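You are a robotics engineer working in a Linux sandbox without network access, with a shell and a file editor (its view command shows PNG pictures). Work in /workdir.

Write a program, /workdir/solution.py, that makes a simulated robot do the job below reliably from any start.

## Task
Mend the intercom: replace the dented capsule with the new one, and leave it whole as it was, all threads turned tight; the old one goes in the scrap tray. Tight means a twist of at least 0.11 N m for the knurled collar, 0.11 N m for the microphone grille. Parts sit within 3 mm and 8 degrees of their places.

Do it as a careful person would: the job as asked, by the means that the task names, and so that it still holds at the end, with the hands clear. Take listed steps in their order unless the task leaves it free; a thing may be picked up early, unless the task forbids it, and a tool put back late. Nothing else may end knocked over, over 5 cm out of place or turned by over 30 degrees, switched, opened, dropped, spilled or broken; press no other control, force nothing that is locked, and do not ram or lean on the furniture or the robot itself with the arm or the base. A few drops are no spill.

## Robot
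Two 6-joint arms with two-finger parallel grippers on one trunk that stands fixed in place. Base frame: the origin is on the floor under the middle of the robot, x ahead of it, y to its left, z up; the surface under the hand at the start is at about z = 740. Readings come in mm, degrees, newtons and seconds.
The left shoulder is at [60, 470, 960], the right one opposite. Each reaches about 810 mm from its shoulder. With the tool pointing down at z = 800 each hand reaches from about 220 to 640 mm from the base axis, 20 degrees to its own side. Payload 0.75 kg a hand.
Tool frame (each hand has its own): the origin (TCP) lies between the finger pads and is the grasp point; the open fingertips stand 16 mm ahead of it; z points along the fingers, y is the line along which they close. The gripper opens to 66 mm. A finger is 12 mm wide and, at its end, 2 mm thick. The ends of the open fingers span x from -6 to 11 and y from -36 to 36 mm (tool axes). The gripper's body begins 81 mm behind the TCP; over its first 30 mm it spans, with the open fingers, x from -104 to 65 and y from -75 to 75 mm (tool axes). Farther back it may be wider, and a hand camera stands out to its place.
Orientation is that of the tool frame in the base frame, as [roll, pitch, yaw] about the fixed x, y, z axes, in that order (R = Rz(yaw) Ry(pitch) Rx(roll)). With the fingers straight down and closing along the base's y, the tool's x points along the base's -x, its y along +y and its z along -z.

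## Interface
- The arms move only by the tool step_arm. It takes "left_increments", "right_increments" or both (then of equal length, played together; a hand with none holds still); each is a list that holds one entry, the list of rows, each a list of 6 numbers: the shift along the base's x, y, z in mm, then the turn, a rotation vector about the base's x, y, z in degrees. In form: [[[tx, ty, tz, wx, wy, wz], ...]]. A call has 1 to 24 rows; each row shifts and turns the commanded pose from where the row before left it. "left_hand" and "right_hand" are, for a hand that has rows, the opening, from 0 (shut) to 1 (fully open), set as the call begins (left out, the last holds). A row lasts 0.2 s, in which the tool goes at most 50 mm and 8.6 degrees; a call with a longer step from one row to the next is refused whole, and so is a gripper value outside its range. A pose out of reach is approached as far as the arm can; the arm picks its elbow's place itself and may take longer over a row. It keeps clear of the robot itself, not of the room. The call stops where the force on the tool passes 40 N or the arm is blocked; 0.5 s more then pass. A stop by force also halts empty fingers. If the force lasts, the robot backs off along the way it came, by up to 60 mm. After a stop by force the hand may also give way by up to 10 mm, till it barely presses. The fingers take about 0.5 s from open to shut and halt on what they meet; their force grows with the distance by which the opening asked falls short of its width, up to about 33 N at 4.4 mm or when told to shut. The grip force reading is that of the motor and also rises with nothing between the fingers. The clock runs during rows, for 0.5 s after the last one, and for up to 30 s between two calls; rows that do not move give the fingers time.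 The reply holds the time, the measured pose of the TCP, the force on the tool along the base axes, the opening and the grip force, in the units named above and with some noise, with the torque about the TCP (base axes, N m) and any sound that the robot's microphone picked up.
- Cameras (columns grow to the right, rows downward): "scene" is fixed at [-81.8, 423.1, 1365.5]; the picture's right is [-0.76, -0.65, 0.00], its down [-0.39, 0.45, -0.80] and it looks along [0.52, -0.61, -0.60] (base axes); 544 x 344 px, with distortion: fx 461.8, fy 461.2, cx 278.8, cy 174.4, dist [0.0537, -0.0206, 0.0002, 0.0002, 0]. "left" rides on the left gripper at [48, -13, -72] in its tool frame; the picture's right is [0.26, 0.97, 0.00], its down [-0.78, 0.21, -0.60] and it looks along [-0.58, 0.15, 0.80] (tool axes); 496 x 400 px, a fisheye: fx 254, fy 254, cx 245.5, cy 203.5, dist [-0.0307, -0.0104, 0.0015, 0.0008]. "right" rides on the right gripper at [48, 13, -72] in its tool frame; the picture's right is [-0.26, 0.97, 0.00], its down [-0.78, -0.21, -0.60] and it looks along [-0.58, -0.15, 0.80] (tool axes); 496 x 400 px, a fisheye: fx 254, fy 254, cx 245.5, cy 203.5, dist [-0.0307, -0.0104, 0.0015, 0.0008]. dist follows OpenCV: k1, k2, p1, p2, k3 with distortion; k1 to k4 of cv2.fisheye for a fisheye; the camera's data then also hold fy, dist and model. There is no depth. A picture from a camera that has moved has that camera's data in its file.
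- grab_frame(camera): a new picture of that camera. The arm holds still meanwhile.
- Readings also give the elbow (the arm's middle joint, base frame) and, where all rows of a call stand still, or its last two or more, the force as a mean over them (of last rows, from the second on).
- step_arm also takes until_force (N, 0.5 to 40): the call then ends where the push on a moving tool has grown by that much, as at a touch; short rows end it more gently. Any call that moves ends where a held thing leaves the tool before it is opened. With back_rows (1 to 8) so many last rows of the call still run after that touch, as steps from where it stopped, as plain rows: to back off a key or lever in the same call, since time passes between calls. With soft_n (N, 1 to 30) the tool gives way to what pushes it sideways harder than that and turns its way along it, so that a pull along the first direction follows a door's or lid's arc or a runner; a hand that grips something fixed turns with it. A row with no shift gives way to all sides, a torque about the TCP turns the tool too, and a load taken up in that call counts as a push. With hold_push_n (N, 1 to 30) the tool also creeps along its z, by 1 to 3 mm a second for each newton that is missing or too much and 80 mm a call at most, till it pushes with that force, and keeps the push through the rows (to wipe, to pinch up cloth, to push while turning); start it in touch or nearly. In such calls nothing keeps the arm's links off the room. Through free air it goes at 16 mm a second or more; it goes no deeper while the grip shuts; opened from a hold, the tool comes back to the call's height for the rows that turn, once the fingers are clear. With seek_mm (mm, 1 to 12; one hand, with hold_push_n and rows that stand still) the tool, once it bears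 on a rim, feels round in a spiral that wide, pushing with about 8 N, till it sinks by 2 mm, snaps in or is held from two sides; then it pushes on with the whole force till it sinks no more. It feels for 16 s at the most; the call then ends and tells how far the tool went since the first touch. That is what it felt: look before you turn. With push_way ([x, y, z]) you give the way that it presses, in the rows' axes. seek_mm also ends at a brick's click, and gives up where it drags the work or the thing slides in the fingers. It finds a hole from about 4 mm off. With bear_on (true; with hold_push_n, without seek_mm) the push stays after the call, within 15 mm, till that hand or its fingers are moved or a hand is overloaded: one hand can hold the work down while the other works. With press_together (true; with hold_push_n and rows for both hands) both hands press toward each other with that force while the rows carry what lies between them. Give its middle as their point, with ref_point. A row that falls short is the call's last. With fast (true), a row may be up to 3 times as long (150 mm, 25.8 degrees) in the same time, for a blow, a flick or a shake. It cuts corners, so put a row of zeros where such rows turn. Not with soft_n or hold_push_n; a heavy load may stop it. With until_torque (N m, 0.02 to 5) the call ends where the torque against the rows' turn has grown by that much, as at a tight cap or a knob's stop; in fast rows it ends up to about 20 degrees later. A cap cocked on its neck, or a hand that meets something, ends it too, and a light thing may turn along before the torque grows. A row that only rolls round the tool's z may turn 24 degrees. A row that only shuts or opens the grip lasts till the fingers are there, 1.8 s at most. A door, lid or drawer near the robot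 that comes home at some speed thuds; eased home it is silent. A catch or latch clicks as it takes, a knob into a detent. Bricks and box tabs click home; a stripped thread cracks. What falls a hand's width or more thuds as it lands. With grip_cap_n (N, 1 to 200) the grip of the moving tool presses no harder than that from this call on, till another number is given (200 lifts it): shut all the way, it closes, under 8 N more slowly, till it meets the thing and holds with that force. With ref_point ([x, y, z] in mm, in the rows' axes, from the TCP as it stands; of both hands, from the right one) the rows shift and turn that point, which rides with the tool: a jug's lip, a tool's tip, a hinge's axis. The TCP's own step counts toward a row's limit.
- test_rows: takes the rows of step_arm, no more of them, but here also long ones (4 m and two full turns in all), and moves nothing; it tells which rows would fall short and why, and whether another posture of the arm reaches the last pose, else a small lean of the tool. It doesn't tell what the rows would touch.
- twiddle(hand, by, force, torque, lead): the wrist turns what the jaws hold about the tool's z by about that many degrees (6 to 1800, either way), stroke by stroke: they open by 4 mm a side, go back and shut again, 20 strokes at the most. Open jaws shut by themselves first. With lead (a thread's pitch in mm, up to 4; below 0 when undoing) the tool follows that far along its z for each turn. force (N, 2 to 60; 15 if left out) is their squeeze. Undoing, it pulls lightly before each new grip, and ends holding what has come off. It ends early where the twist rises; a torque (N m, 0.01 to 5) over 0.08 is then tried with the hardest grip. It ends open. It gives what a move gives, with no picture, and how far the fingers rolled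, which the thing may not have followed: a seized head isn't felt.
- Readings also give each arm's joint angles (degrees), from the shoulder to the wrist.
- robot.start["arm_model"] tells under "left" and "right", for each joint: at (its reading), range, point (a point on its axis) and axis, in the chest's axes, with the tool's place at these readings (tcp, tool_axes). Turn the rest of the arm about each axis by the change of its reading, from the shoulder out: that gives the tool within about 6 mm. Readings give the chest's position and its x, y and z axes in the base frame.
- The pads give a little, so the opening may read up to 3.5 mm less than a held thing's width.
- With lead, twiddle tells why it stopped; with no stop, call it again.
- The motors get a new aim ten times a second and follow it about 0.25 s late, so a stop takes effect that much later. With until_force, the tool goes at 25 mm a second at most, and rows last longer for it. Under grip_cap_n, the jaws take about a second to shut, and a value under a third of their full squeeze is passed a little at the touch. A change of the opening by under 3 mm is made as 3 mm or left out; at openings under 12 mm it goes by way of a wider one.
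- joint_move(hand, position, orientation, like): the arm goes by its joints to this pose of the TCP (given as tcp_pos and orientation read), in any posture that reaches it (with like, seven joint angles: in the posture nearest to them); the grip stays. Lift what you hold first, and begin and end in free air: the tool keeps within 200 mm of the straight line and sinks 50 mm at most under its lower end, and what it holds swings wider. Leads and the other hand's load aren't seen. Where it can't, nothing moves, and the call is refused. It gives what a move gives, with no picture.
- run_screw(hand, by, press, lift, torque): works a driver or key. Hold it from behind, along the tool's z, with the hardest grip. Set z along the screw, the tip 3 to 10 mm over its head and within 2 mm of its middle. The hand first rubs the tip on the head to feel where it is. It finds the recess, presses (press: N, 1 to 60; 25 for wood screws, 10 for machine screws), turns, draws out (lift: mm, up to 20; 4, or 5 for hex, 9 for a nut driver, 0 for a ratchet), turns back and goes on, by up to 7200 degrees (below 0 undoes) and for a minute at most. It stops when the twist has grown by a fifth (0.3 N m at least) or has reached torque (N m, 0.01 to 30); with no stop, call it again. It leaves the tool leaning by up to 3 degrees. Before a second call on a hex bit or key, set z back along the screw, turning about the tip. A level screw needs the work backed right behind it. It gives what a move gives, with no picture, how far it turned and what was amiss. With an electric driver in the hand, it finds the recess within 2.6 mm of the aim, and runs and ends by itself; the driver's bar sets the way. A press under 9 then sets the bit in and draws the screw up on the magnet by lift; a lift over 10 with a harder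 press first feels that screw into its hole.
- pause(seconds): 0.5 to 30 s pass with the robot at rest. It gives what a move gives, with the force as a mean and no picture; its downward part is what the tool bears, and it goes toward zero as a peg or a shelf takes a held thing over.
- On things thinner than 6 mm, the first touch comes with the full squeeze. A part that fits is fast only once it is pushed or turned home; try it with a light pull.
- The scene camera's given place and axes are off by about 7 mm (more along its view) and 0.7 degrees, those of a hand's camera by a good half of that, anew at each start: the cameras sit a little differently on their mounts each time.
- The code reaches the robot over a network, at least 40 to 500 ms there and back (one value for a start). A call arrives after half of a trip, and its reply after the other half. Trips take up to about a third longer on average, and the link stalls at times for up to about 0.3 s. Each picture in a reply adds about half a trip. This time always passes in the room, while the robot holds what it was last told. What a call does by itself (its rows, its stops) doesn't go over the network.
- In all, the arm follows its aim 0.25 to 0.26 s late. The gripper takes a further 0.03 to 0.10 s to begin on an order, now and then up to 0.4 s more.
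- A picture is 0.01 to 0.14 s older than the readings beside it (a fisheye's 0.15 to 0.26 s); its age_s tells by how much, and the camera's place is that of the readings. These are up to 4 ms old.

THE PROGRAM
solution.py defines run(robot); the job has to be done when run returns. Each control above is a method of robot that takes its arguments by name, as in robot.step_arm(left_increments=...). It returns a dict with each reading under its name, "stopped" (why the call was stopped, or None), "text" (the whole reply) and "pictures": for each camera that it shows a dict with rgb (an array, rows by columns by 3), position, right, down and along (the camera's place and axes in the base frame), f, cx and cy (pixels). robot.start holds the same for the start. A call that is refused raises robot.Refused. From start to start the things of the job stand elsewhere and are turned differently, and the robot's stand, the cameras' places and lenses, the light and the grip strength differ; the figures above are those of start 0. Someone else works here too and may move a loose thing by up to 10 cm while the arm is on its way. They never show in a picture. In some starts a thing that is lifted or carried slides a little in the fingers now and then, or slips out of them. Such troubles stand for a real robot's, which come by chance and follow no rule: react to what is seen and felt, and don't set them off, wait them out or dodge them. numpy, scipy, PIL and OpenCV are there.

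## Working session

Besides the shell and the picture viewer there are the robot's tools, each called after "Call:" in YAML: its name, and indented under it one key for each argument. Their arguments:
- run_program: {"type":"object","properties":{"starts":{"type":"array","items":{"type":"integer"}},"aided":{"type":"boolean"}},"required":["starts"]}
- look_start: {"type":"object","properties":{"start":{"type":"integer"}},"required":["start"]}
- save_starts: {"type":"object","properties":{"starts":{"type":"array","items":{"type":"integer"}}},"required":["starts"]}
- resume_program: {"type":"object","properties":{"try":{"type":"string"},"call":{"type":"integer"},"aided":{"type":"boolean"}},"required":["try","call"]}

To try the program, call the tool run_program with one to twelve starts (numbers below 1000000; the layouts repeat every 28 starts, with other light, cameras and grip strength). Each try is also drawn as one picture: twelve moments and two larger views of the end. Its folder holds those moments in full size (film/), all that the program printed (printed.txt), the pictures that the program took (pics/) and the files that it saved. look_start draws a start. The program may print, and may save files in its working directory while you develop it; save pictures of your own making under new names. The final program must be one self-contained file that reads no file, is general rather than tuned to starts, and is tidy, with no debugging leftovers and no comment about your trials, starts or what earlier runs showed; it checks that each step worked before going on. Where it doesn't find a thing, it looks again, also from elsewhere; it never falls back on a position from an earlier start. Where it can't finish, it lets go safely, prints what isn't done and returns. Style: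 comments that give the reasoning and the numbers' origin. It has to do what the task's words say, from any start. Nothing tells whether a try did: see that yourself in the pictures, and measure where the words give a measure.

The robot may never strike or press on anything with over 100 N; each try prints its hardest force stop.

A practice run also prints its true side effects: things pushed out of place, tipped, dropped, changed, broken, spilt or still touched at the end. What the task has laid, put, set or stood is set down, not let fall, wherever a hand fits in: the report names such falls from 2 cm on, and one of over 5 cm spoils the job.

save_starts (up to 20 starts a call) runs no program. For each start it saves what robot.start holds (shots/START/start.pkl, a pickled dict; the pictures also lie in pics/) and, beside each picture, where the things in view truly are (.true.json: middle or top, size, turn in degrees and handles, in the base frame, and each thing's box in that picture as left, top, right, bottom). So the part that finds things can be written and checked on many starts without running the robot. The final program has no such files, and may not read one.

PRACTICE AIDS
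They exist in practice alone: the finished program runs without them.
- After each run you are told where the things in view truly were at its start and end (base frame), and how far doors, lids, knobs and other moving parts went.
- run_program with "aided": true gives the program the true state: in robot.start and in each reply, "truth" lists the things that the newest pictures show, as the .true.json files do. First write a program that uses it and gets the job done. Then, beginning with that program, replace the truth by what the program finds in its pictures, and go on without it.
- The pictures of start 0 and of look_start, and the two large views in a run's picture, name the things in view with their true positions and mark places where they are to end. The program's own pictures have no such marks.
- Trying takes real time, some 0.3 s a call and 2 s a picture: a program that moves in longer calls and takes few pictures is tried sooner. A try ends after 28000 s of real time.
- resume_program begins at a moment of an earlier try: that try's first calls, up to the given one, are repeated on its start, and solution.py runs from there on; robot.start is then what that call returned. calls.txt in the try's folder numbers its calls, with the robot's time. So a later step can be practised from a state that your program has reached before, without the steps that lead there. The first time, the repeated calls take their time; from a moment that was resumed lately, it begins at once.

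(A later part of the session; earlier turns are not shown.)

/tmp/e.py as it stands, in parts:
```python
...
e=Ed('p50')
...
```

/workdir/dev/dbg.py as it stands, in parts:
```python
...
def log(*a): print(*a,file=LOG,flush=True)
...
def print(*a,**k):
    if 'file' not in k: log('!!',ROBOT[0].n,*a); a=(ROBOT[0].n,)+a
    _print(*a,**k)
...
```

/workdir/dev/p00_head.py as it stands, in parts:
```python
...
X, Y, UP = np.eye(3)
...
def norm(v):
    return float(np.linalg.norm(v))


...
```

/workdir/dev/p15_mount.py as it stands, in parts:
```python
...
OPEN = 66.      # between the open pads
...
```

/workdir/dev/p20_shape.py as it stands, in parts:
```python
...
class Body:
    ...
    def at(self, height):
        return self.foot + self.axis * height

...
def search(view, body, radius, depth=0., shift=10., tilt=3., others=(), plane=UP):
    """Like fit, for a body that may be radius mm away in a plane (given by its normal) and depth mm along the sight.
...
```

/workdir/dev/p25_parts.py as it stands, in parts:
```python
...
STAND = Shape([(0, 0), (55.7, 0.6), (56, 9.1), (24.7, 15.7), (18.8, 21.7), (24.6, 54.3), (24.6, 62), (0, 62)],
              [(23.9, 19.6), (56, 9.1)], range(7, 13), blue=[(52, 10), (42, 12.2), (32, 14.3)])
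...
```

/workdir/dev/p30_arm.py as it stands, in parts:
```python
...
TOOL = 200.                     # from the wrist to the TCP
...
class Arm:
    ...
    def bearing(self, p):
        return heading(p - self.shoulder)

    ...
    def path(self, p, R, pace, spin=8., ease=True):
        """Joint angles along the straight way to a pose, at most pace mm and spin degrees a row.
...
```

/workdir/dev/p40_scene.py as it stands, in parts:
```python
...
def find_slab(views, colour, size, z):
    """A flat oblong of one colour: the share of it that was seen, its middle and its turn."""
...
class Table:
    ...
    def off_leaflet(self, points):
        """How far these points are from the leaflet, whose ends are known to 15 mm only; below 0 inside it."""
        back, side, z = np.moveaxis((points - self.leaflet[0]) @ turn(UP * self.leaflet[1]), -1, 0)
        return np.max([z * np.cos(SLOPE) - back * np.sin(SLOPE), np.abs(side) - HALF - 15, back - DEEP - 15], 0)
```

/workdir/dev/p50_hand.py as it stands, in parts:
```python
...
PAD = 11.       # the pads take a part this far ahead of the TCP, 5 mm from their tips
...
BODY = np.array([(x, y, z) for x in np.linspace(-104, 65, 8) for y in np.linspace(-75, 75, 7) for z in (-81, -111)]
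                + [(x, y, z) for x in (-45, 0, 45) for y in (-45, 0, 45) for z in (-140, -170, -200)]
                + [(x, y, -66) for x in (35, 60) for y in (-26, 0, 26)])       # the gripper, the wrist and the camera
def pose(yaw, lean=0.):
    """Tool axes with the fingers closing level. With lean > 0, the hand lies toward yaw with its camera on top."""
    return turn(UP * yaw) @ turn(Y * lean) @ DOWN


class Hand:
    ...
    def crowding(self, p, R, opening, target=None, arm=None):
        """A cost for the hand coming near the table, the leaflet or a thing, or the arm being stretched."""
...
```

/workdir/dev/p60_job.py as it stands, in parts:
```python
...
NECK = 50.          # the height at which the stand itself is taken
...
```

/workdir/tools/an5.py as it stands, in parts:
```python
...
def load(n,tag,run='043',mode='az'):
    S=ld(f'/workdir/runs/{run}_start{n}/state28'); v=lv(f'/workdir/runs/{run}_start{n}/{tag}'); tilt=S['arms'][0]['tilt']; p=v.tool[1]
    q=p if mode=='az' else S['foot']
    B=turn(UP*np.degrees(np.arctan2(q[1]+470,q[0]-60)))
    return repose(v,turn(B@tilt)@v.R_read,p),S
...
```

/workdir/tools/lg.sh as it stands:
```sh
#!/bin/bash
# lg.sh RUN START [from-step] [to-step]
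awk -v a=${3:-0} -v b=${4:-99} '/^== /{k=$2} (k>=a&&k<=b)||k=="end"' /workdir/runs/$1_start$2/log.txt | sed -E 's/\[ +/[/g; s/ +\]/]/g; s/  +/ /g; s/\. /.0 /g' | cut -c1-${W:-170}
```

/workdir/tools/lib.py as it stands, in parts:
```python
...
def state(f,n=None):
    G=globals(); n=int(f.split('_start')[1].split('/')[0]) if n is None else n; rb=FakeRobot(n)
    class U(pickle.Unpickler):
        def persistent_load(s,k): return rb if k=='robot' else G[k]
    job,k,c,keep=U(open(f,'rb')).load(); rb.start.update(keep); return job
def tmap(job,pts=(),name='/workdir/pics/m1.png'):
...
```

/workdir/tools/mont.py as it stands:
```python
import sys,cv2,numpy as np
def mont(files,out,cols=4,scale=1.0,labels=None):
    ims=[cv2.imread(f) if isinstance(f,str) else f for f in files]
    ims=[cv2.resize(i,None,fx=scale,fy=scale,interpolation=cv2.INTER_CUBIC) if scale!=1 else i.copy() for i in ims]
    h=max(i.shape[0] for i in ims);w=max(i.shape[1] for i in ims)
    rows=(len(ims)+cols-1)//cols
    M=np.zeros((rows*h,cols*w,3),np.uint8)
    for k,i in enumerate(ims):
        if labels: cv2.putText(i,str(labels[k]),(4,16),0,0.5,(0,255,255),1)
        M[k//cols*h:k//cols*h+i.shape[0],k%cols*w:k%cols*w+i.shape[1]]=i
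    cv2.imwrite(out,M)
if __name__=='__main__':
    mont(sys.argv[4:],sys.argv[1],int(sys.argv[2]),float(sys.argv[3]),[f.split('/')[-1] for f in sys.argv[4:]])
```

```bash
cd /workdir && python3 tools/sm.py 074 | grep -v "held thing left" | grep -v '!!' | cut -c1-200; W=150 tools/lg.sh 074 121 11 11 | grep -v " see \| held " | head -34; grep "twist" runs/074_start121/log.txt | cut -c1-420; tail -3 runs/074_start121/log.txt | cut -c1-900
```

```text
116 tray 0,-1 z759; lift 11 10 9 9; short -1|0|2 0|-2|2 -1; sit n-0/.74 s3/.7 k1/.82 k-0/.81 p-0/.96 g0/.89 g0/.9; tw 52:25* 53:22*; snap 18
117 tray -0,-5 z759; lift 11 13 12 10; short 1|16 ~11 -0|-0 -0|-0|1 8 ~-0; sit n0/.8 s1/.68 k1/.85 k2/.77 p-1/.83 g0/.86 g0/.87; tw 54:26* 56:48*; snap 14
118 tray 13,-11 z756; lift 11 15 8 13; short 0|1|2 -1|10 ~2 -1|2 8 ~2 3 ~0; sit n0/.82 s1/.82 k0/.94 k1/.83 p-0/.89 g0/.86 g0/.87; tw 52:34* 52:24*; snap 14
121 lift 12 12 12 9; short -0|1|1 -0|-0|1 -1; sit n-0/.81 s0/.74 k0/.9 k2/.88 p0/.93 g0/.86 g0/.87 g0/.87 g0/.86 g0/.86 g0/.86 g-0/.86 g0/.86; tw 55:41*; snap 14
124 tray 18,-2 z756; lift 12 11 7 9; short 10 ~3 -1|23 ~16 1|1 0|-1|2 3 ~-1; sit n0/.71 s0/.69 k-0/.74 k0/.67 p0/.85 g0/.76 g0/.76; tw 56:38* 56:71*; snap 26
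125 tray -4,-3 z759; lift 13 10 11 13; short 0|0|2 0|0|1 0; sit n-0/.74 s2/.74 k0/.82 k2/.8 p-0/.87 g0/.88 g0/.88; tw 56:38* 53:31*; snap 22
127 tray -0,1 z759; lift 14 12 14 -9 11; short -0|-0|1 -0|-0|2 -1; sit k-4/.06 d2/.26 n1/.4 n0/.8 s4/.69 k3/.89 k2/.83 p-0/.87 g0/.82 g0/.84; tw 57:36* 51:49*; snap 18
      >> 1124 step_arm right hand out of reach, approached as far as the arm can: row 4 (row 4: the arm is stretched; short by 6.0 mm an
131 tray 20,-14 z756; lift 11 9 10 8; short 1|1|2 0|-1|3 -0; sit n-0/.79 s4/.75 k1/.86 k-1/.83 p0/.92 g0/.87 g0/.88; tw 55:29* 52:27*; snap 18
132 tray -4,5 z759; lift 13 11 11 12; short 0|0|2 12 ~7 0|10 ~4 -2|0 -0; sit n0/.74 s5/.7 k0/.83 k-1/.79 p-0/.91 g0/.89 g0/.9; tw 54:32* 53:62*; snap 18
135 lift ; short ; sit ; tw ; snap 
136 tray -4,4 z759; lift 12 11 13 10; short -0|22 ~15 1|3 -0|-0|2 -0; sit n1/.8 s1/.78 k-0/.83 k2/.82 p0/.92 g0/.88 g0/.88; tw 53:23* 53:41*; snap 22
138 tray 14,24 z756; lift 12 15 13 13; short 0|18 ~8 0|0 14 ~11 5 ~-1|-1|3 6 ~1; sit n-1/.69 s4/.62 k0/.75 k0/.75 p-0/.95 g0/.86 g0/.84; tw 56:24* 54:39*; snap 22
== 11 put on the grille call 644 t 1086 [interco 382 -131 778 y-64 t0]
 choose of 84 cost 6+0 [441.3 -229.5 778.1] yaw -58 lean 0 side 0
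 659 shut grille [0.6 0.0 37.7] w 48.0 p [440.6 -230.0 777.6] q [-2.9 49.3 93.5]
 703 feel False 890.2->848.3 of 848.7 -0.2/2 0.2/3 -0.4/2 0.6/2 0.4/2 0.6/3 0.0/2 -0.5/1 -0.4/1 lat [0.7 0.2]
 703 short 1.39
 714 feel True 848.4->841.4 of 835.8 0.4/0 -0.9/2 -1.6/1 0.2/4 2.0/8 lat [-1.1 0.8]
 714 short -0.61
 lowered True sag [0.06, -0.07, -0.12, -0.04, -0.0, -0.0] [0.06, 0.04, -0.05, 0.04, -0.11, -0.04]
 717 let go grille [382.2 -128.6 803.7] [0.0 0.1]
 719 sit grille [-0.0 -0.0 0.2] 0.87 0.86
 730 shut grille [-0.1 -0.0 37.5] w 48.2 p [382.4 -128.5 841.4] q [-2.4 60.6 -157.4]
 731 push -14 False [382.5 -128.3 838.4] F [4.2 4.4 14.5]
 752 let go grille [381.9 -127.9 799.4] [0.6 0.5]
 761 shut grille [0.2 -0.0 38.4] w 49.0 p [382.1 -128.4 841.5] q [-2.2 60.5 -158.4]
 762 push -14 False [381.8 -128.5 839.6] F [3.7 3.9 17.8]
 786 let go grille [381.9 -128.2 798.7] [0.7 0.5]
 800 shut grille [-0.6 0.0 38.1] w 49.0 p [381.9 -128.3 840.2] q [-2.5 59.7 -157.6]
 801 push -14 False [381.2 -128.6 838.1] F [4.5 4.0 15.]
 804 let go grille [377.9 -128.9 796.7] [0.2 1.]
 820 shut grille [-0.2 0.0 38.2] w 49.0 p [381.9 -128.3 840.3] q [-2.2 60.0 -157.9]
 821 push -14 False [381.8 -128.5 839.8] F [4.7 3.9 15.]
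 837 let go grille [381.2 -129.5 796.8] [0.4 0.7]
 846 shut grille [-0.2 0.0 38.2] w 49.0 p [382.1 -128.2 840.] q [-2.4 60.0 -157.1]
 847 push -14 False [381.8 -128.5 838.7] F [3.2 3.4 16.5]
 855 let go grille [379.2 -128.6 796.] [0.0 0.9]
 863 shut grille [0.0 -0.0 38.6] w 49.0 p [381.8 -128.4 840.] q [-2.5 60.5 -156.8]
 864 push -14 False [381.7 -128.3 839.2] F [3.3 1.9 16.9]
 872 let go grille [379.3 -128.9 794.7] [-0.2 0.6]
 879 shut grille [-0.2 -0.0 37.8] w 49.0 p [380.8 -128.7 839.7] q [-2.5 60.6 -156.8]
 880 push -14 False [381.0 -128.9 838.4] F [2.1 1.4 17.2]
 888 let go grille [377.4 -129.3 794.] [-0.4 1.1]
 897 shut grille [0.4 0.0 37.7] w 49.0 p [380.9 -128.8 839.5] q [-2.6 60.1 -157.]
 898 push -14 False [380.6 -129.1 838.4] F [4.7 5.2 16.3]
 901 let go grille [377.8 -128.7 795.8] [-0.0 1.]
  twist -2*
  twist -1*
  twist 55 1 0 5 4 2 -4 2 5 0 -2 0 4 -2 -4 -2 -1 4 4 1 5 7 1 5 -5 3 5 5 3 3 1 3 -2 1 4 2 0 2 2 7 0 0 1 4 4 5 3 8 17 17* 21 19* 19 18* 40 41*
<run_path>.Trouble: the grille does not get tight
 ['4', '0', '2', '-6', '-3', '-2', '0', '-2', '0', '1', '3', '0', '0', '2', '0', '1', '3', '1', '1', '4', '2', '-4', '0', '6', '-2', '0', '6', '3', '0', '1', '3', '4', '5', '5', '-3', '-2', '1', '-3', '-2', '0', '-1', '-2', '4', '1', '3', '4', '4', '2', '5', '15', '13*', '-4', '22', '20*', '16', '16*', '20', '19*', '-2', '-4', '-6', '-3', '-8', '-4', '-3', '-7', '-3', '-2', '-3', '-4', '-5', '-2', '-1', '2', '-1', '-5', '6', '-1', '4', '0', '5', '-5', '0', '1', '-2', '2', '3', '3', '-5', '-3', '-5', '-4', '6', '-2', '6', '-1', '2', '-3', '-8', '5', '-6', '0', '-5', '-2', '0', '-3', '-4', '6', '0', '2', '0', '-2', '4', '7', '10']
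!! 1781 FAILED 11 put on the grille Trouble('the grille does not get tight')
```

```bash
cd /workdir && W=200 tools/lg.sh 074 135 0 2 | head -24; W=170 tools/lg.sh 074 117 0 1 | grep -v "see mic" | head -50
```

```text
== 0 survey the table call 0 t 0 [interco 460 -42 778 y-112 t0]
 22 see mic [460.0 -31.2 742.9] d [3.2 -3.5 3.] tilt [2.3 -0.2] 0.91 0.83
 24 see mic [459.1 -39.0 741.7] d [-0.1 0.1 0.1] tilt [0.0 0.] 0.90 0.82
 26 see mic [459.3 -39.2 742.1] d [0.0 -0.1 0.3] tilt [0.0 -0.] 0.90 0.82
 arm right [-1.4 1.9 0.] [0.07, 0.92, 0.32, 0.11, 0.23, 0.0] [459.2 -39.2 742.]
 28 see mic [458.6 -38.5 742.] d [-0.6 0.8 -0.] tilt [-0.0 0.] 0.90 0.83
 tilt [-1.4 1.9 1.4] slack [0.08, 0.95, 0.37, 0.04, 0.22, 0.03] foot [458.6 -38.5 742.] tray (array([465., 155., 754.]), 72) home 155.85647991898895
== 1 find the new capsule call 28 t 51 [interco 460 -42 778 y-112 t0]
 35 inspect new ca [437.2 -232.4 754.5] -> [438.8 -232.7 758.7] tilt 1 gap 1 0.76 [new cap 435 -236 763 y-37 t0]
 35 located new capsule [438.8 -232.7 758.7] [-0.4 -0.4] 0.76 [new cap 435 -236 763 y-37 t0]
== 2 bring the microphone within reach call 35 t 64 [interco 460 -42 778 y-112 t0]
!! 35 Trying again, since there is no room for the hand.
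 43 see mic [458.8 -38.5 742.] d [0.3 0.3 0.7] tilt [0.0 -0.] 0.88 0.83
 48 inspect new ca [438.8 -232.7 758.7] -> [438.5 -232.6 758.9] tilt 1 gap 1 0.79 [new cap 435 -236 763 y-37 t0]
!! 48 Trying again, since there is no room for the hand.
 57 see mic [457.7 -37.9 741.] d [-0.5 0.7 -0.5] tilt [0.1 0.2] 0.87 0.80
 62 inspect new ca [438.5 -232.6 758.9] -> [438.1 -233.1 760.] tilt 1 gap 2 0.77 [new cap 435 -236 763 y-37 t0]
!! 62 Trying again, since there is no room for the hand.
 71 see mic [459.5 -38.8 742.] d [-0.0 -0.8 0.2] tilt [-0.1 -0.2] 0.92 0.84
 76 inspect new ca [438.1 -233.1 760.] -> [438.2 -232.8 758.9] tilt 1 gap 1 0.78 [new cap 435 -236 763 y-37 t0]
!! 76 Trying again, since there is no room for the hand.
 84 see mic [459.0 -38.6 741.5] d [0.6 0.6 -0.1] tilt [0.0 -0.1] 0.87 0.83
 89 inspect new ca [438.2 -232.8 758.9] -> [438.6 -233.0 759.3] tilt 1 gap 2 0.78 [new cap 435 -236 763 y-37 t0]
!! 89 Trying again, since there is no room for the hand.
== 0 survey the table call 0 t 0 [interco 362 -67 778 y-66 t0]
 arm right [-0.8 1.6 0.] [0.09, 0.89, 0.55, 0.07, 0.37, 0.12] [359.8 -62.2 740.8]
 tilt [-0.8 1.6 -0.2] slack [0.09, 1.01, 0.57, 0.09, 0.41, 0.13] foot [360.1 -62.1 740.7] tray (array([425.0 , 140.0 , 752.8]), 84) home -155.05360348539907
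== 1 find the new capsule call 28 t 50 [interco 362 -67 778 y-66 t0]
 66 inspect new ca [372.4 -24.0 744.4] -> none [new cap 533 -323 752 y55 t98]
!! 66 Trying again, since the new capsule is nowhere to be seen.
 114 inspect new ca [384.7 -33.6 753.8] -> none [new cap 533 -323 752 y55 t98]
!! 114 Trying again, since the new capsule is nowhere to be seen.
!! 155 Trying again, since the new capsule is nowhere to be seen.
!! 193 Trying again, since the new capsule is nowhere to be seen.
 238 inspect new ca [364.1 -27.1 764.7] -> none [new cap 533 -323 752 y55 t98]
!! 238 Trying again, since the new capsule is nowhere to be seen.
!! 277 Trying again, since the new capsule is nowhere to be seen.
 312 inspect new ca [529.5 -328.7 752.7] -> [536.4 -322.0 746.7] tilt 98 gap -6 0.81 [new cap 533 -323 752 y55 t98]
 312 located new capsule [536.4 -322.0 746.7] [15.6 96.5] 0.81 [new cap 533 -323 752 y55 t98]
 choose of 54 cost 157+38 [533.0 -323.2 756.8] yaw -189 lean 9 side -10
 318 see new ca [517.5 -319.9 751.4] d [-3.7 -0.0 2.5] tilt [14.0 96.8] 0.64 0.69
 322 see new ca [517.8 -320.4 752.9] d [0.2 -0.5 0.8] tilt [14.4 99.] 0.69 0.73
 326 see new ca [519.0 -324.1 758.5] d [1.2 -3.2 5.1] tilt [11.9 100.6] 0.54 0.65
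 329 see new ca [518.0 -320.6 754.7] d [-1.2 2.8 -3.8] tilt [15.1 100.2] 0.50 0.63
 331 see new ca [517.3 -319.9 750.9] d [-0.5 0.9 -3.3] tilt [14.0 98.8] 0.61 0.61
 334 feel True 771.0->769.1 of 758.6 -0.7/1 0.5/1 2.2/1 lat [1.7 -0.2]
 337 shut new ca [-17.4 0.0 15.4] w 18.2 p [531.6 -325.0 769.1] q [10.3 33.7 -163.4]
 339 held new ca [-15.7 0.0 11.9] -108.9 w 18.2 <[1.7 0.1 -3.5] -109 0.54 0.66> <[1.5 0.1 -2.9] -108 0.59 0.71> [new cap 533 -323 781 y54 t98]
 choose of 385 cost 4+0 [441.1 -468.1 769.6] yaw 60 lean 11 side 0
 348 held new ca [-16.5 0.0 13.2] -108.9 w 18.2 <[-0.8 0.0 1.3] -109 0.58 0.68> <[-0.7 0.0 1.] -109 0.57 0.68> [new cap 441 -471 783 y-44 t96]
 364 feel True 787.5->767.4 of 755.0 -0.4/2 0.2/2 0.9/2 1.0/3 0.8/2 0.6/2 0.7/3 0.8/4 2.0/8 lat [1.8 -1.1]
 367 let go new ca [449.9 -457.3 751.4] [85.2 -49.3]
 376 inspect new ca [442.2 -470.5 752.9] -> [444.8 -474.9 751.9] tilt 98 gap -1 0.63 [new cap 445 -473 752 y-44 t98]
 choose of 54 cost 0+0 [439.1 -483.6 758.9] yaw -123 lean 36 side 0
 383 see new ca [451.6 -469.4 749.7] d [-1.9 -7.2 -3.8] tilt [79.8 -53.8] 0.52 0.59
 388 see new ca [451.6 -468.6 749.2] d [0.0 0.6 0.8] tilt [77.0 -51.7] 0.63 0.71
 390 see new ca [451.6 -468.5 749.7] d [0.1 0.0 0.4] tilt [77.6 -51.2] 0.53 0.65
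 397 feel False 764.8->756.7 of 757.2 -0.9/2 -0.3/2 -0.2/4 0.4/2 -0.9/3 -0.5/4 -0.5/4 lat [-0.2 -0.2]
 399 shut new ca [15.9 0.0 20.] w 18.2 p [438.9 -489.0 756.1] q [70.3 38.8 39.6]
 401 held new ca [16.6 -0.0 20.3] 57.3 w 18.2 <[0.7 -0.2 0.3] 57 0.70 0.78> <[0.6 -0.2 0.4] 57 0.73 0.80> [new cap 445 -472 783 y-40 t98]
 choose of 1540 cost 7+2 [411.7 -537.3 766.2] yaw -102 lean -56 side 0
 407 held new ca [16.6 -0.0 20.4] 57.3 w 18.2 <[-0.0 -0.1 0.1] 57 0.56 0.72> <[-0.1 -0.0 0.1] 57 0.58 0.73> [new cap 415 -545 791 y35 t4]
 424 feel True 782.9->760.9 of 750.2 -0.8/3 -0.0/2 -1.2/2 -0.2/3 -0.5/3 -1.5/4 -0.8/3 -1.0/4 0.3/8 lat [0.7 -0.5]
 427 let go new ca [410.8 -545.3 735.7] [1.3 -0.3]
 433 inspect new ca [410.7 -545.7 756.5] -> [421.3 -548.0 751.3] tilt 1 gap -5 0.75 [new cap 418 -545 755 y35 t0]
== end 1347 2180.7 [interco 357 -67 778 y-61 t0] [new cap 357 -67 825 y98 t0] [microph 357 -67 831 y8 t0] [dented 423 133 759 y32 t0] [scrap t 428 132 751 y-100 t0] [t-sh
!! 1347 done 1347 2181
```

```bash
cd /workdir && grep -c heard runs/074_start121/log.txt; grep heard runs/074_start121/log.txt | cut -c1-100 | head; cd tools && python3 - <<'EOF'
from lib import *
import re
for f in sorted(glob.glob('../runs/074_start121/*.view'),key=lambda f:int(re.search(r'(\d+)\.view',f)[1])):
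    n=int(re.search(r'(\d+)\.view',f)[1])
    if 715<n<960:
        d=pickle.load(open(f,'rb')); T={t['name']:t for t in d['truth'] if 'centre' in t}
        print(n,d['tool'][1],round(d['q'][5]),d['width'],[(T[k]['centre'],T[k]['yaw'],T[k]['tilt']) for k in('microphone grille','intercom microphone') if k in T])
EOF
cd ..; sed -n '797,806p' runs/074_start121/calls.txt; grep -h "shut grille" runs/074_start12[14]/log.txt | awk '{print $0}' | sed 's/  */ /g' | cut -c1-60 | head -8
```

```text
2
   >> 281 step_arm heard: pop
   >> 347 step_arm heard: snap
719 [ 392.38 -119.03  889.83] 3 65.8 [([382.0, -131.0, 833.0], 18.0, 0), ([382.0, -131.0, 778.0], -64.0, 0)]
724 [ 381.63 -129.47  899.43] -157 65.8 [([382.0, -131.0, 833.0], 18.0, 0), ([382.0, -131.0, 778.0], -64.0, 0)]
726 [ 382.07 -128.84  852.74] -157 65.8 [([382.0, -131.0, 833.0], 18.0, 0), ([382.0, -131.0, 778.0], -64.0, 0)]
728 [ 382.1  -128.4   841.31] -157 65.8 [([382.0, -131.0, 833.0], 18.0, 0), ([382.0, -131.0, 778.0], -64.0, 0)]
759 [ 381.34 -128.97  841.06] -158 65.6 [([382.0, -131.0, 832.0], 99.0, 0), ([382.0, -131.0, 778.0], -64.0, 0)]
793 [ 381.15 -128.47  841.06] -157 65.9 [([382.0, -131.0, 831.0], 135.0, 0), ([382.0, -131.0, 778.0], -64.0, 0)]
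798 [ 381.75 -128.48  840.15] -158 65.9 [([382.0, -131.0, 831.0], 135.0, 0), ([382.0, -131.0, 778.0], -64.0, 0)]
810 [ 381.61 -128.64  840.6 ] -157 66.0 [([382.0, -131.0, 831.0], 131.0, 0), ([382.0, -131.0, 778.0], -64.0, 0)]
814 [ 381.06 -128.82  839.06] -158 66.0 [([382.0, -131.0, 831.0], 131.0, 0), ([382.0, -131.0, 778.0], -64.0, 0)]
818 [ 381.68 -128.66  840.15] -158 66.0 [([382.0, -131.0, 831.0], 131.0, 0), ([382.0, -131.0, 778.0], -64.0, 0)]
844 [ 381.99 -128.29  839.73] -157 66.0 [([382.0, -131.0, 831.0], 14.0, 0), ([382.0, -131.0, 778.0], -64.0, 0)]
859 [ 381.93 -128.2   839.74] -157 65.6 [([382.0, -131.0, 831.0], 11.0, 0), ([382.0, -131.0, 778.0], -64.0, 0)]
861 [ 381.66 -128.77  839.78] -157 65.6 [([382.0, -131.0, 831.0], 11.0, 0), ([382.0, -131.0, 778.0], -64.0, 0)]
877 [ 381.52 -128.72  839.32] -157 66.0 [([382.0, -131.0, 831.0], 11.0, 0), ([382.0, -131.0, 778.0], -64.0, 0)]
895 [ 381.58 -128.78  839.31] -157 65.5 [([382.0, -131.0, 831.0], 11.0, 0), ([382.0, -131.0, 778.0], -64.0, 0)]
908 [ 390.33 -119.84  947.86] 2 65.6 [([382.0, -131.0, 831.0], 9.0, 0), ([382.0, -131.0, 778.0], -64.0, 0)]
910 [ 393.1  -117.61  879.37] 2 65.6 [([382.0, -131.0, 831.0], 9.0, 0), ([382.0, -131.0, 778.0], -64.0, 0)]
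915 [ 292.63 -216.95  874.06] -63 65.6 [([382.0, -131.0, 831.0], 9.0, 0), ([382.0, -131.0, 778.0], -64.0, 0)]
919 [ 391.18 -119.62  884.32] 2 65.6 [([382.0, -131.0, 831.0], 9.0, 0), ([382.0, -131.0, 778.0], -64.0, 0)]
924 [ 382.28 -128.15  898.99] -157 65.6 [([382.0, -131.0, 831.0], 9.0, 0), ([382.0, -131.0, 778.0], -64.0, 0)]
927 [ 381.97 -128.73  851.63] -157 65.6 [([382.0, -131.0, 831.0], 9.0, 0), ([382.0, -131.0, 778.0], -64.0, 0)]
932 [ 381.95 -128.71  839.84] -157 65.6 [([382.0, -131.0, 831.0], 9.0, 0), ([382.0, -131.0, 778.0], -64.0, 0)]
944 [ 381.43 -128.8   838.52] -157 66.0 [([382.0, -131.0, 831.0], 6.0, 0), ([382.0, -131.0, 778.0], -64.0, 0)]
955 [ 381.88 -128.21  840.12] -157 66.0 [([382.0, -131.0, 831.0], 6.0, 0), ([382.0, -131.0, 778.0], -64.0, 0)]
957 [ 381.3  -128.72  840.26] -157 66.0 [([382.0, -131.0, 831.0], 6.0, 0), ([382.0, -131.0, 778.0], -64.0, 0)]
797 1318.2 s step_arm
798 1318.5 s grab_frame
799 1321.2 s step_arm
800 1322.8 s step_arm
801 1324.2 s step_arm
802 1325.3 s step_arm
803 1326.7 s step_arm
804 1328.0 s step_arm
805 1329.0 s step_arm
806 1330.1 s step_arm
 107 shut grille [ 0.3 -0. 38.4] w 48.8 p [ 381.2 -127.5 840
 123 shut grille [-0. 0. 37.] w 49.0 p [ 381.6 -127.2 839.5]
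 134 shut grille [-0.3 0. 37. ] w 48.2 p [ 381.5 -126.9 841.
 659 shut grille [ 0.6 0. 37.7] w 48.0 p [ 440.6 -230. 777.6
 730 shut grille [-0.1 -0. 37.5] w 48.2 p [ 382.4 -128.5 841
 761 shut grille [ 0.2 -0. 38.4] w 49.0 p [ 382.1 -128.4 841
 800 shut grille [-0.6 0. 38.1] w 49.0 p [ 381.9 -128.3 840.
 820 shut grille [-0.2 0. 38.2] w 49.0 p [ 381.9 -128.3 840.
```

```bash
cd /workdir/tools && python3 - <<'EOF'
from lib import *
ims=[]
for s,lay,k in((135,23,2),(117,5,1)):
    j=state(glob.glob(f'../runs/074_start{s}/step{k}_*.pkl')[0],lay)
    print(s,j.table.leaflet,j.foot, find_slab(j.views,'green',(80,80),j.table.z+8))
    pts=[j.foot]+([np.array([536,-322,752.])] if s==117 else [])
    print(j.table.off_leaflet(np.array(pts)),j.table.at(j.table.mat,np.array(pts)))
    ims.append(tmap(j,pts))
    if s==135:
        a=j.arm
        for lean in range(0,41,5):
            R=pose(a.bearing(j.foot),-lean); p=j.foot+NECK*UP-PAD*R[:,2]
            print(lean,round(j.crowding(p,R,OPEN,STAND)),norm(p-TOOL*R[:,2]-a.shoulder),j.table.off_leaflet(BODY@R.T+p).min(), a.path(p,R,250,45,ease=False)[-1])
mont(ims,'/workdir/pics/m1.png',2,labels=['135','117'])
EOF
```

```text
135 (array([ 545.  , -170.  ,  742.04]), 52) [458.58 -38.46 742.01] (np.float64(0.2631709643943089), array([ 415.  , -265.  ,  750.04]), 102)
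[-40.84] [ True]
0 5855 588.873133997241 -42.8877687168231 [46.79 58.75 43.17  1.47 76.24  0.55]
5 4110 570.473809629955 -32.64310219833962 [46.82 53.38 54.03  1.47 65.76  0.45]
10 2868 552.0975406032661 -20.600941921103185 [46.85 49.27 62.69  1.48 56.21  0.38]
15 1910 533.8937583467282 -8.514420676704773 [46.9  45.98 70.08  1.51 47.11  0.32]
20 1319 516.0265256940347 1.862991129518818 [46.94 43.33 76.56  1.55 38.27  0.26]
25 905 498.6751979050265 13.762639587269959 [47.   41.26 82.33  1.62 29.58  0.2 ]
30 772 482.03451542703533 25.43247650595518 [47.06 39.72 87.48  1.73 20.97  0.1 ]
35 764 466.31377955490393 36.78368738018311 [47.13 38.71 92.06  1.97 12.4  -0.1 ]
40 754 451.7346768687931 47.729882641152294 [47.2  38.21 96.09  3.1   3.86 -1.19]
117 (array([ 545.  , -160.  ,  740.84]), 2) [360.07 -62.09 740.69] (np.float64(0.46507710335992103), array([ 455.  , -305.  ,  748.84]), 84)
[146.66  18.41] [ True False]
```

View /workdir/pics/m1.png

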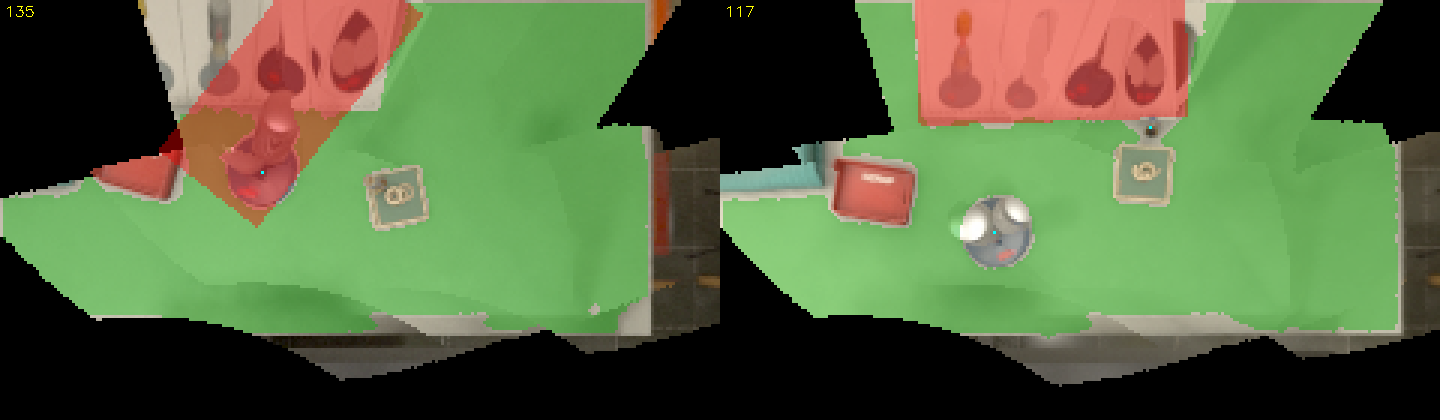

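```bash
cd /workdir && cat > /tmp/tg.py <<'EOF'
import glob,re,numpy as np
num=r'(-?[\d.]+)'
rows=[]
for d in sorted(glob.glob('runs/06[679]_*')+glob.glob('runs/07[0-9]_*')):
    L=[re.sub(r'\s+',' ',l).replace('[ ','[').replace(' ]',']') for l in open(d+'/log.txt')]
    L=[l for l in L if ' see ' not in l and '>>' not in l]
    out=[]
    for a,b,c in zip(L,L[1:],L[2:]):
        m=re.match(rf' (\d+) shut (\S+) \[{num} {num} {num}\] w {num} p \[{num} {num} {num}\]',a)
        p=re.match(rf' (\d+) push -14 \w+ \[{num} {num} {num}\] F \[{num} {num} {num}\]',b)
        g=re.match(rf' (\d+) let go \S+ \[{num} {num} {num}\]',c)
        if m and p and g and m[2] in('grille','knurle'):
            p0=np.array([float(x) for x in m.groups()[6:9]]); z0=p0[2]-float(m[5]); e=np.array([float(x) for x in g.groups()[1:]])
            rows.append((d[5:],m[2],float(m[6]),int(g[1])-int(p[1]),float(p[4])-p0[2],e[2]-z0,np.hypot(*(e-p0)[:2]),float(p[7])))
import collections
for part in('grille','knurle'):
    R=[r for r in rows if r[1]==part and r[0]!='074_start121']; A=np.array([r[2:] for r in R])
    print(part,len(R),'w',np.percentile(A[:,0],[0,10,50,90,100]),'push dz',np.percentile(A[:,2],[0,10,50,90]).round(1),'end dz',np.percentile(A[:,3],[0,2,10,50,90]).round(1),'lat',np.percentile(A[:,4],[50,90,98,100]).round(1))
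    for r in R:
        if r[5]<-4.3 or r[6]>2.8: print('   ',r[0],r[1],np.round(r[2:],1))
print([ (r[2],r[3],round(r[5],1),round(r[6],1)) for r in rows if r[0]=='074_start121'][:40])
EOF
python3 /tmp/tg.py
```

```text
grille 185 w [47.4 47.5 48.2 49.  49.1] push dz [-4.6 -1.5 -0.3 -0.1] end dz [-6.6 -4.8 -4.4 -2.2 -0.7] lat [0.6 1.4 2.4 3.1]
    067_start33 grille [48.5 25.  -1.3 -5.6  0.9 17.1]
    067_start37 grille [48.2 24.  -0.4 -4.7  0.4 16.6]
    067_start37 grille [48.2 24.  -0.3 -4.4  0.9 17.3]
    069_start42 grille [49.  14.  -0.8 -6.6  3.1 16.3]
    069_start46 grille [49.  26.  -0.2 -4.4  1.9 15.7]
    069_start51 grille [48.3 23.  -0.4 -4.5  0.2 14.4]
    070_start53 grille [48.3 18.  -2.9 -4.5  1.9 16.5]
    070_start54 grille [48.4 24.  -3.1 -4.3  1.5 16.8]
    070_start55 grille [48.6 19.  -0.1 -4.6  2.5 19.1]
    070_start56 grille [48.8  3.  -0.8 -4.5  0.9 18.2]
    070_start56 grille [48.8 14.  -0.3 -4.6  2.1 16.4]
    070_start78 grille [48.4 17.  -3.2 -4.5  1.3 15.3]
    070_start79 grille [48.  24.  -2.4 -4.4  0.4 14.8]
    072_start98 grille [49.   4.  -0.9 -5.8  2.  17. ]
    074_start117 grille [48.5 16.  -3.2 -4.5  0.6 13.5]
    074_start118 grille [48.8 13.  -0.2 -4.6  3.1 15.9]
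    074_start124 grille [48.8 11.  -0.2 -5.   1.4 19.7]
    074_start124 grille [48.8 37.  -0.1 -4.6  0.4 20.4]
    074_start125 grille [48.6  2.  -4.6 -4.6  0.7 18. ]
    074_start138 grille [48.2  5.  -1.5 -4.5  1.2 16.1]
    074_start138 grille [49.  18.  -0.4 -4.5  2.9 16.2]
knurle 181 w [34.2 34.3 34.8 35.3 35.5] push dz [-3.8 -1.  -0.3 -0.1] end dz [-7.1 -4.8 -4.1 -2.  -1. ] lat [0.7 1.3 2.1 3.3]
    066_start20 knurle [35.3 19.  -0.6 -4.4  2.1 19. ]
    066_start21 knurle [35.2 24.  -0.3 -4.9  1.3 18.9]
    069_start42 knurle [35.3 11.  -1.3 -4.5  3.  15.2]
    070_start55 knurle [35.4 20.  -0.1 -4.7  0.6 20.9]
    070_start71 knurle [35.3 14.  -0.2 -4.8  0.8 17.1]
    070_start78 knurle [35.1 24.  -1.1 -4.4  0.6 17.2]
    070_start79 knurle [35.3 17.  -0.5 -4.6  3.3 16.4]
    070_start79 knurle [35.3 10.  -0.3 -4.8  2.2 15.3]
    070_start79 knurle [35.3 43.  -0.6 -7.1  2.5 14.8]
    072_start101 knurle [34.9 24.  -0.5 -4.4  1.4 17.5]
    072_start105 knurle [35.  24.  -1.5 -4.3  1.1 17.4]
    072_start105 knurle [35.3  4.  -1.5 -5.4  1.1 18.7]
    072_start88 knurle [35.4 20.  -0.5 -4.8  0.7 19.3]
    074_start117 knurle [35.  10.  -3.8 -4.5  1.1 16.2]
    074_start125 knurle [35.1 15.  -0.4 -4.5  1.3 19.3]
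    074_start138 knurle [35.3 22.  -0.5 -4.5  1.  19.4]
[(34.6, 24, np.float64(-3.0), np.float64(0.1)), (34.7, 24, np.float64(-3.4), np.float64(0.4)), (34.8, 30, np.float64(-1.3), np.float64(1.9)), (48.2, 21, np.float64(-4.5), np.float64(0.8)), (49.0, 24, np.float64(-4.4), np.float64(0.3)), (49.0, 3, np.float64(-5.4), np.float64(4.0)), (49.0, 16, np.float64(-5.3), np.float64(1.4)), (49.0, 8, np.float64(-5.8), np.float64(2.9)), (49.0, 8, np.float64(-6.7), np.float64(2.5)), (49.0, 8, np.float64(-7.9), np.float64(3.5)), (49.0, 3, np.float64(-6.0), np.float64(3.1)), (49.0, 3, np.float64(-6.7), np.float64(3.7)), (49.0, 3, np.float64(-6.3), np.float64(4.1)), (49.0, 3, np.float64(-5.8), np.float64(3.0)), (49.0, 3, np.float64(-6.3), np.float64(3.6)), (49.0, 3, np.float64(-6.1), np.float64(3.5)), (49.0, 3, np.float64(-6.3), np.float64(3.8)), (49.0, 3, np.float64(-7.3), np.float64(4.2)), (49.0, 3, np.float64(-6.8), np.float64(4.5)), (49.0, 3, np.float64(-6.8), np.float64(3.3)), (49.0, 3, np.float64(-6.2), np.float64(3.8)), (49.0, 3, np.float64(-6.9), np.float64(3.6)), (49.0, 3, np.float64(-7.1), np.float64(4.0)), (49.0, 3, np.float64(-7.2), np.float64(2.5)), (49.0, 3, np.float64(-7.5), np.float64(3.0)), (49.0, 3, np.float64(-7.1), np.float64(3.6)), (49.0, 3, np.float64(-6.4), np.float64(4.9)), (49.0, 3, np.float64(-6.7), np.float64(4.5)), (49.0, 3, np.float64(-7.7), np.float64(5.0)), (49.0, 3, np.float64(-7.5), np.float64(4.6)), (49.0, 3, np.float64(-8.5), np.float64(4.8)), (49.0, 3, np.float64(-8.2), np.float64(4.9)), (49.0, 3, np.float64(-7.1), np.float64(4.4)), (49.0, 3, np.float64(-7.9), np.float64(4.5)), (49.0, 3, np.float64(-8.6), np.float64(4.5)), (49.0, 3, np.float64(-7.3), np.float64(3.2)), (49.0, 3, np.float64(-6.5), np.float64(3.2)), (49.0, 3, np.float64(-6.2), np.float64(3.0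)), (49.0, 3, np.float64(-7.7), np.float64(4.6)), (49.0, 3, np.float64(-7.9), np.float64(3.7))]
```

```bash
cd /workdir && W=150 tools/lg.sh 074 131 1 1 | grep -v " see \|feel F" | head -64
```

```text
== 1 find the new capsule call 28 t 48 [interco 325 -155 778 y-40 t0]
 39 inspect new ca [482.9 -286.9 751.7] -> [484.2 -287.8 749.8] tilt 98 gap -4 0.88 [new cap 483 -286 752 y176 t98]
 39 located new capsule [484.2 -287.8 749.8] [-82.3 52.7] 0.88 [new cap 483 -286 752 y176 t98]
 choose of 54 cost 100+0 [483.4 -289.1 760.6] yaw -123 lean 0 side 0
 60 shut new ca [-14.9 0.0 7.6] w 23.1 p [477.7 -288.1 758.5] q [3.1 49.8 140.5]
 62 held new ca [-13.3 0.0 4.8] -99.3 w 23.1 <[1.6 0.1 -2.8] -99 0.44 0.49> <[-1.9 0.1 -2.8] -110 0.42 0.58> [new cap 478 -283 781 y177 t98]
 choose of 374 cost 2+0 [396.9 -484.0 761.2] yaw 27 lean 1 side 0
 84 held new ca [-13.3 -0.0 4.8] -99.3 w 23.1 <[0.0 -0.1 0.] -99 0.43 0.43> <[-7.3 0.1 7.4] -113 0.39 0.51> [new cap 396 -486 785 y-34 t97]
 99 feel True 778.4->757.9 of 745.2 0.6/2 0.1/1 0.3/2 -0.4/2 -0.2/2 -0.9/3 -1.6/3 -0.9/3 -0.3/7 lat [-2.3 0.8]
 102 let go new ca [406.1 -477.4 752.7] [45.1 -86.6]
 111 inspect new ca [392.5 -484.5 753.9] -> [394.1 -484.5 748.1] tilt 98 gap -6 0.56 [new cap 393 -485 752 y31 t98]
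 choose of 54 cost 100+0 [395.5 -484.0 758.8] yaw 20 lean 0 side 0
 130 shut new ca [-18.3 -0.0 7.2] w 18.5 p [390.8 -486.3 758.6] q [4.0 33.1 -29.5]
 132 held new ca [-18.0 -0.0 5.9] -99.2 w 18.5 <[0.3 -0.2 -1.3] -99 0.57 0.46> <[0.4 -0.3 -1.4] -98 0.57 0.45> [new cap 392 -485 783 y26 t98]
 choose of 374 cost 2+0 [392.8 -486.2 762.4] yaw 27 lean 1 side 0
 151 held new ca [-17.9 -0.0 5.8] -99.2 w 18.5 <[0.1 -0.1 -0.1] -99 0.57 0.42> <[-1.5 -0.2 3.9] -95 0.52 0.45> [new cap 392 -485 785 y34 t97]
 170 feel True 778.1->758.8 of 746.3 -0.5/2 -0.0/2 -0.5/2 -0.4/2 -0.1/3 -0.6/2 0.1/2 1.2/6 2.4/14 lat [0.6 0.6]
 173 let go new ca [409.1 -477.1 752.6] [45.5 -86.7]
 182 inspect new ca [395.5 -484.2 753.9] -> [396.4 -488.0 749.7] tilt 98 gap -4 0.56 [new cap 396 -486 752 y90 t98]
 choose of 54 cost 100+0 [397.8 -487.3 760.5] yaw 26 lean 0 side 0
 201 shut new ca [-15.1 0.0 8.] w 23.1 p [398.6 -486.8 758.4] q [4.6 33.6 -36.7]
 203 held new ca [-14.1 0.0 4.9] -98.6 w 23.1 <[1.0 0.1 -3.1] -99 0.56 0.50> <[0.8 0.0 -2.4] -98 0.57 0.50> [new cap 396 -486 781 y89 t98]
 choose of 374 cost 2+0 [396.2 -484.4 761.2] yaw 27 lean 1 side 0
 222 held new ca [-14.1 0.0 4.8] -98.6 w 23.1 <[0.0 0.2 -0.1] -99 0.58 0.49> <[-0.2 0.1 0.6] -98 0.56 0.48> [new cap 395 -486 786 y92 t97]
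 238 feel True 778.1->758.3 of 745.0 -1.2/2 -0.3/3 -0.6/3 -0.3/3 -0.6/2 -0.8/2 0.0/3 0.3/4 1.8/9 lat [-1.7 1.4]
 241 let go new ca [406.9 -476.2 753.4] [46.2 -86.3]
 250 inspect new ca [393.4 -483.5 753.9] -> [393.0 -482.0 749.2] tilt 98 gap -5 0.57 [new cap 393 -482 752 y90 t98]
 choose of 54 cost 100+0 [394.4 -481.3 760.] yaw 26 lean 0 side 0
 270 shut new ca [-15.1 0.0 8.1] w 23.1 p [396.2 -484.1 758.2] q [4.7 32.9 -36.]
 272 held new ca [-13.9 0.0 5.3] -98.8 w 23.1 <[1.2 0.0 -2.9] -99 0.42 0.45> <[-8.3 0.0 8.1] -111 0.45 0.55> [new cap 393 -485 781 y87 t98]
 choose of 374 cost 2+0 [396.4 -484.3 761.6] yaw 27 lean 1 side 0
 291 held new ca [-13.8 0.0 5.1] -98.8 w 23.1 <[0.1 0.1 -0.1] -99 0.43 0.43> <[-5.8 0.1 3.] -112 0.40 0.50> [new cap 394 -484 786 y92 t97]
 307 feel True 777.4->758.1 of 745.4 0.8/3 1.5/2 1.5/3 0.3/2 1.2/2 0.2/3 0.4/2 1.2/6 2.5/11 lat [3.6 0.9]
 310 let go new ca [412.4 -476.7 752.9] [46.0 -87.]
 319 inspect new ca [398.9 -483.8 754.] -> [398.9 -481.9 749.1] tilt 98 gap -5 0.60 [new cap 398 -482 752 y88 t98]
 choose of 54 cost 57+0 [391.1 -486.8 757.2] yaw -157 lean 27 side -10
 348 shut new ca [17.3 0.0 14.7] w 24.3 p [399.7 -490.4 762.7] q [74.1 28.5 68.8]
 350 held new ca [16.9 -0.0 14.2] 75.2 w 24.3 <[-0.4 -0.1 -0.5] 75 0.61 0.68> <[-0.3 -0.1 -0.6] 74 0.67 0.70> [new cap 400 -482 782 y86 t99]
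 choose of 374 cost 0+0 [430.7 -515.7 762.7] yaw -7 lean 23 side 0
 357 held new ca [28.6 -0.0 17.3] 75.2 w 18.3 <[-1.6 -0.0 -3.5] 75 0.16 0.03> <[11.7 -0.2 3.3] 74 0.37 0.53> [new cap 412 -516 786 y-115 t97]
 372 feel True 778.2->759.0 of 745.0 -1.3/2 -1.3/2 -1.5/2 -1.4/2 -0.9/1 -1.2/2 -1.0/2 0.1/5 1.0/7 lat [1.5 0.4]
 375 let go new ca [399.7 -511.0 753.9] [12.1 96.9]
 384 inspect new ca [414.9 -512.9 753.9] -> [415.3 -515.8 750.4] tilt 98 gap -4 0.89 [new cap 413 -515 752 y-121 t98]
 choose of 54 cost 0+0 [425.7 -516.6 757.3] yaw -4 lean 36 side 0
 412 shut new ca [15.1 -0.0 19.5] w 24.1 p [421.9 -511.8 759.8] q [-0.5 84.7 -4.6]
 414 held new ca [14.9 -0.0 16.6] 59.7 w 24.1 <[-0.2 -0.3 -2.8] 60 0.41 0.58> <[0.7 -0.2 -3.9] 62 0.43 0.59> [new cap 413 -514 782 y-118 t98]
 choose of 1496 cost 24+0 [391.7 -490.1 764.8] yaw 57 lean -53 side 0
 420 held new ca [15.4 -0.0 16.5] 59.7 w 24.1 <[0.5 -0.1 -0.1] 60 0.43 0.60> <[3.8 0.1 -4.4] 68 0.47 0.61> [new cap 386 -478 785 y45 t11]
 430 feel True 779.9->767.8 of 749.1 -0.3/3 -0.5/3 -0.7/3 -0.0/4 -0.5/3 -0.6/4 -0.8/2 -0.4/8 lat [1.3 -0.]
 433 let go new ca [395.1 -486.9 745.6] [-5.7 3.3]
 439 inspect new ca [396.0 -485.4 758.3] -> [387.0 -480.9 751.8] tilt 1 gap -6 0.76 [new cap 385 -480 755 y44 t0]
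!! 439 Trying again, since the new capsule does not stay upright.
 452 inspect new ca [387.0 -480.9 751.8] -> [386.4 -481.2 753.2] tilt 0 gap -4 0.81 [new cap 385 -480 755 y44 t0]
== end 1243 1682.5 [interco 323 -154 778 y-39 t0] [new cap 323 -154 824 y96 t0] [microph 323 -154 831 y-3 t0] [dented 436 53 756 y-26 t98] [scrap t 44
!! 1243 done 1243 1682
```

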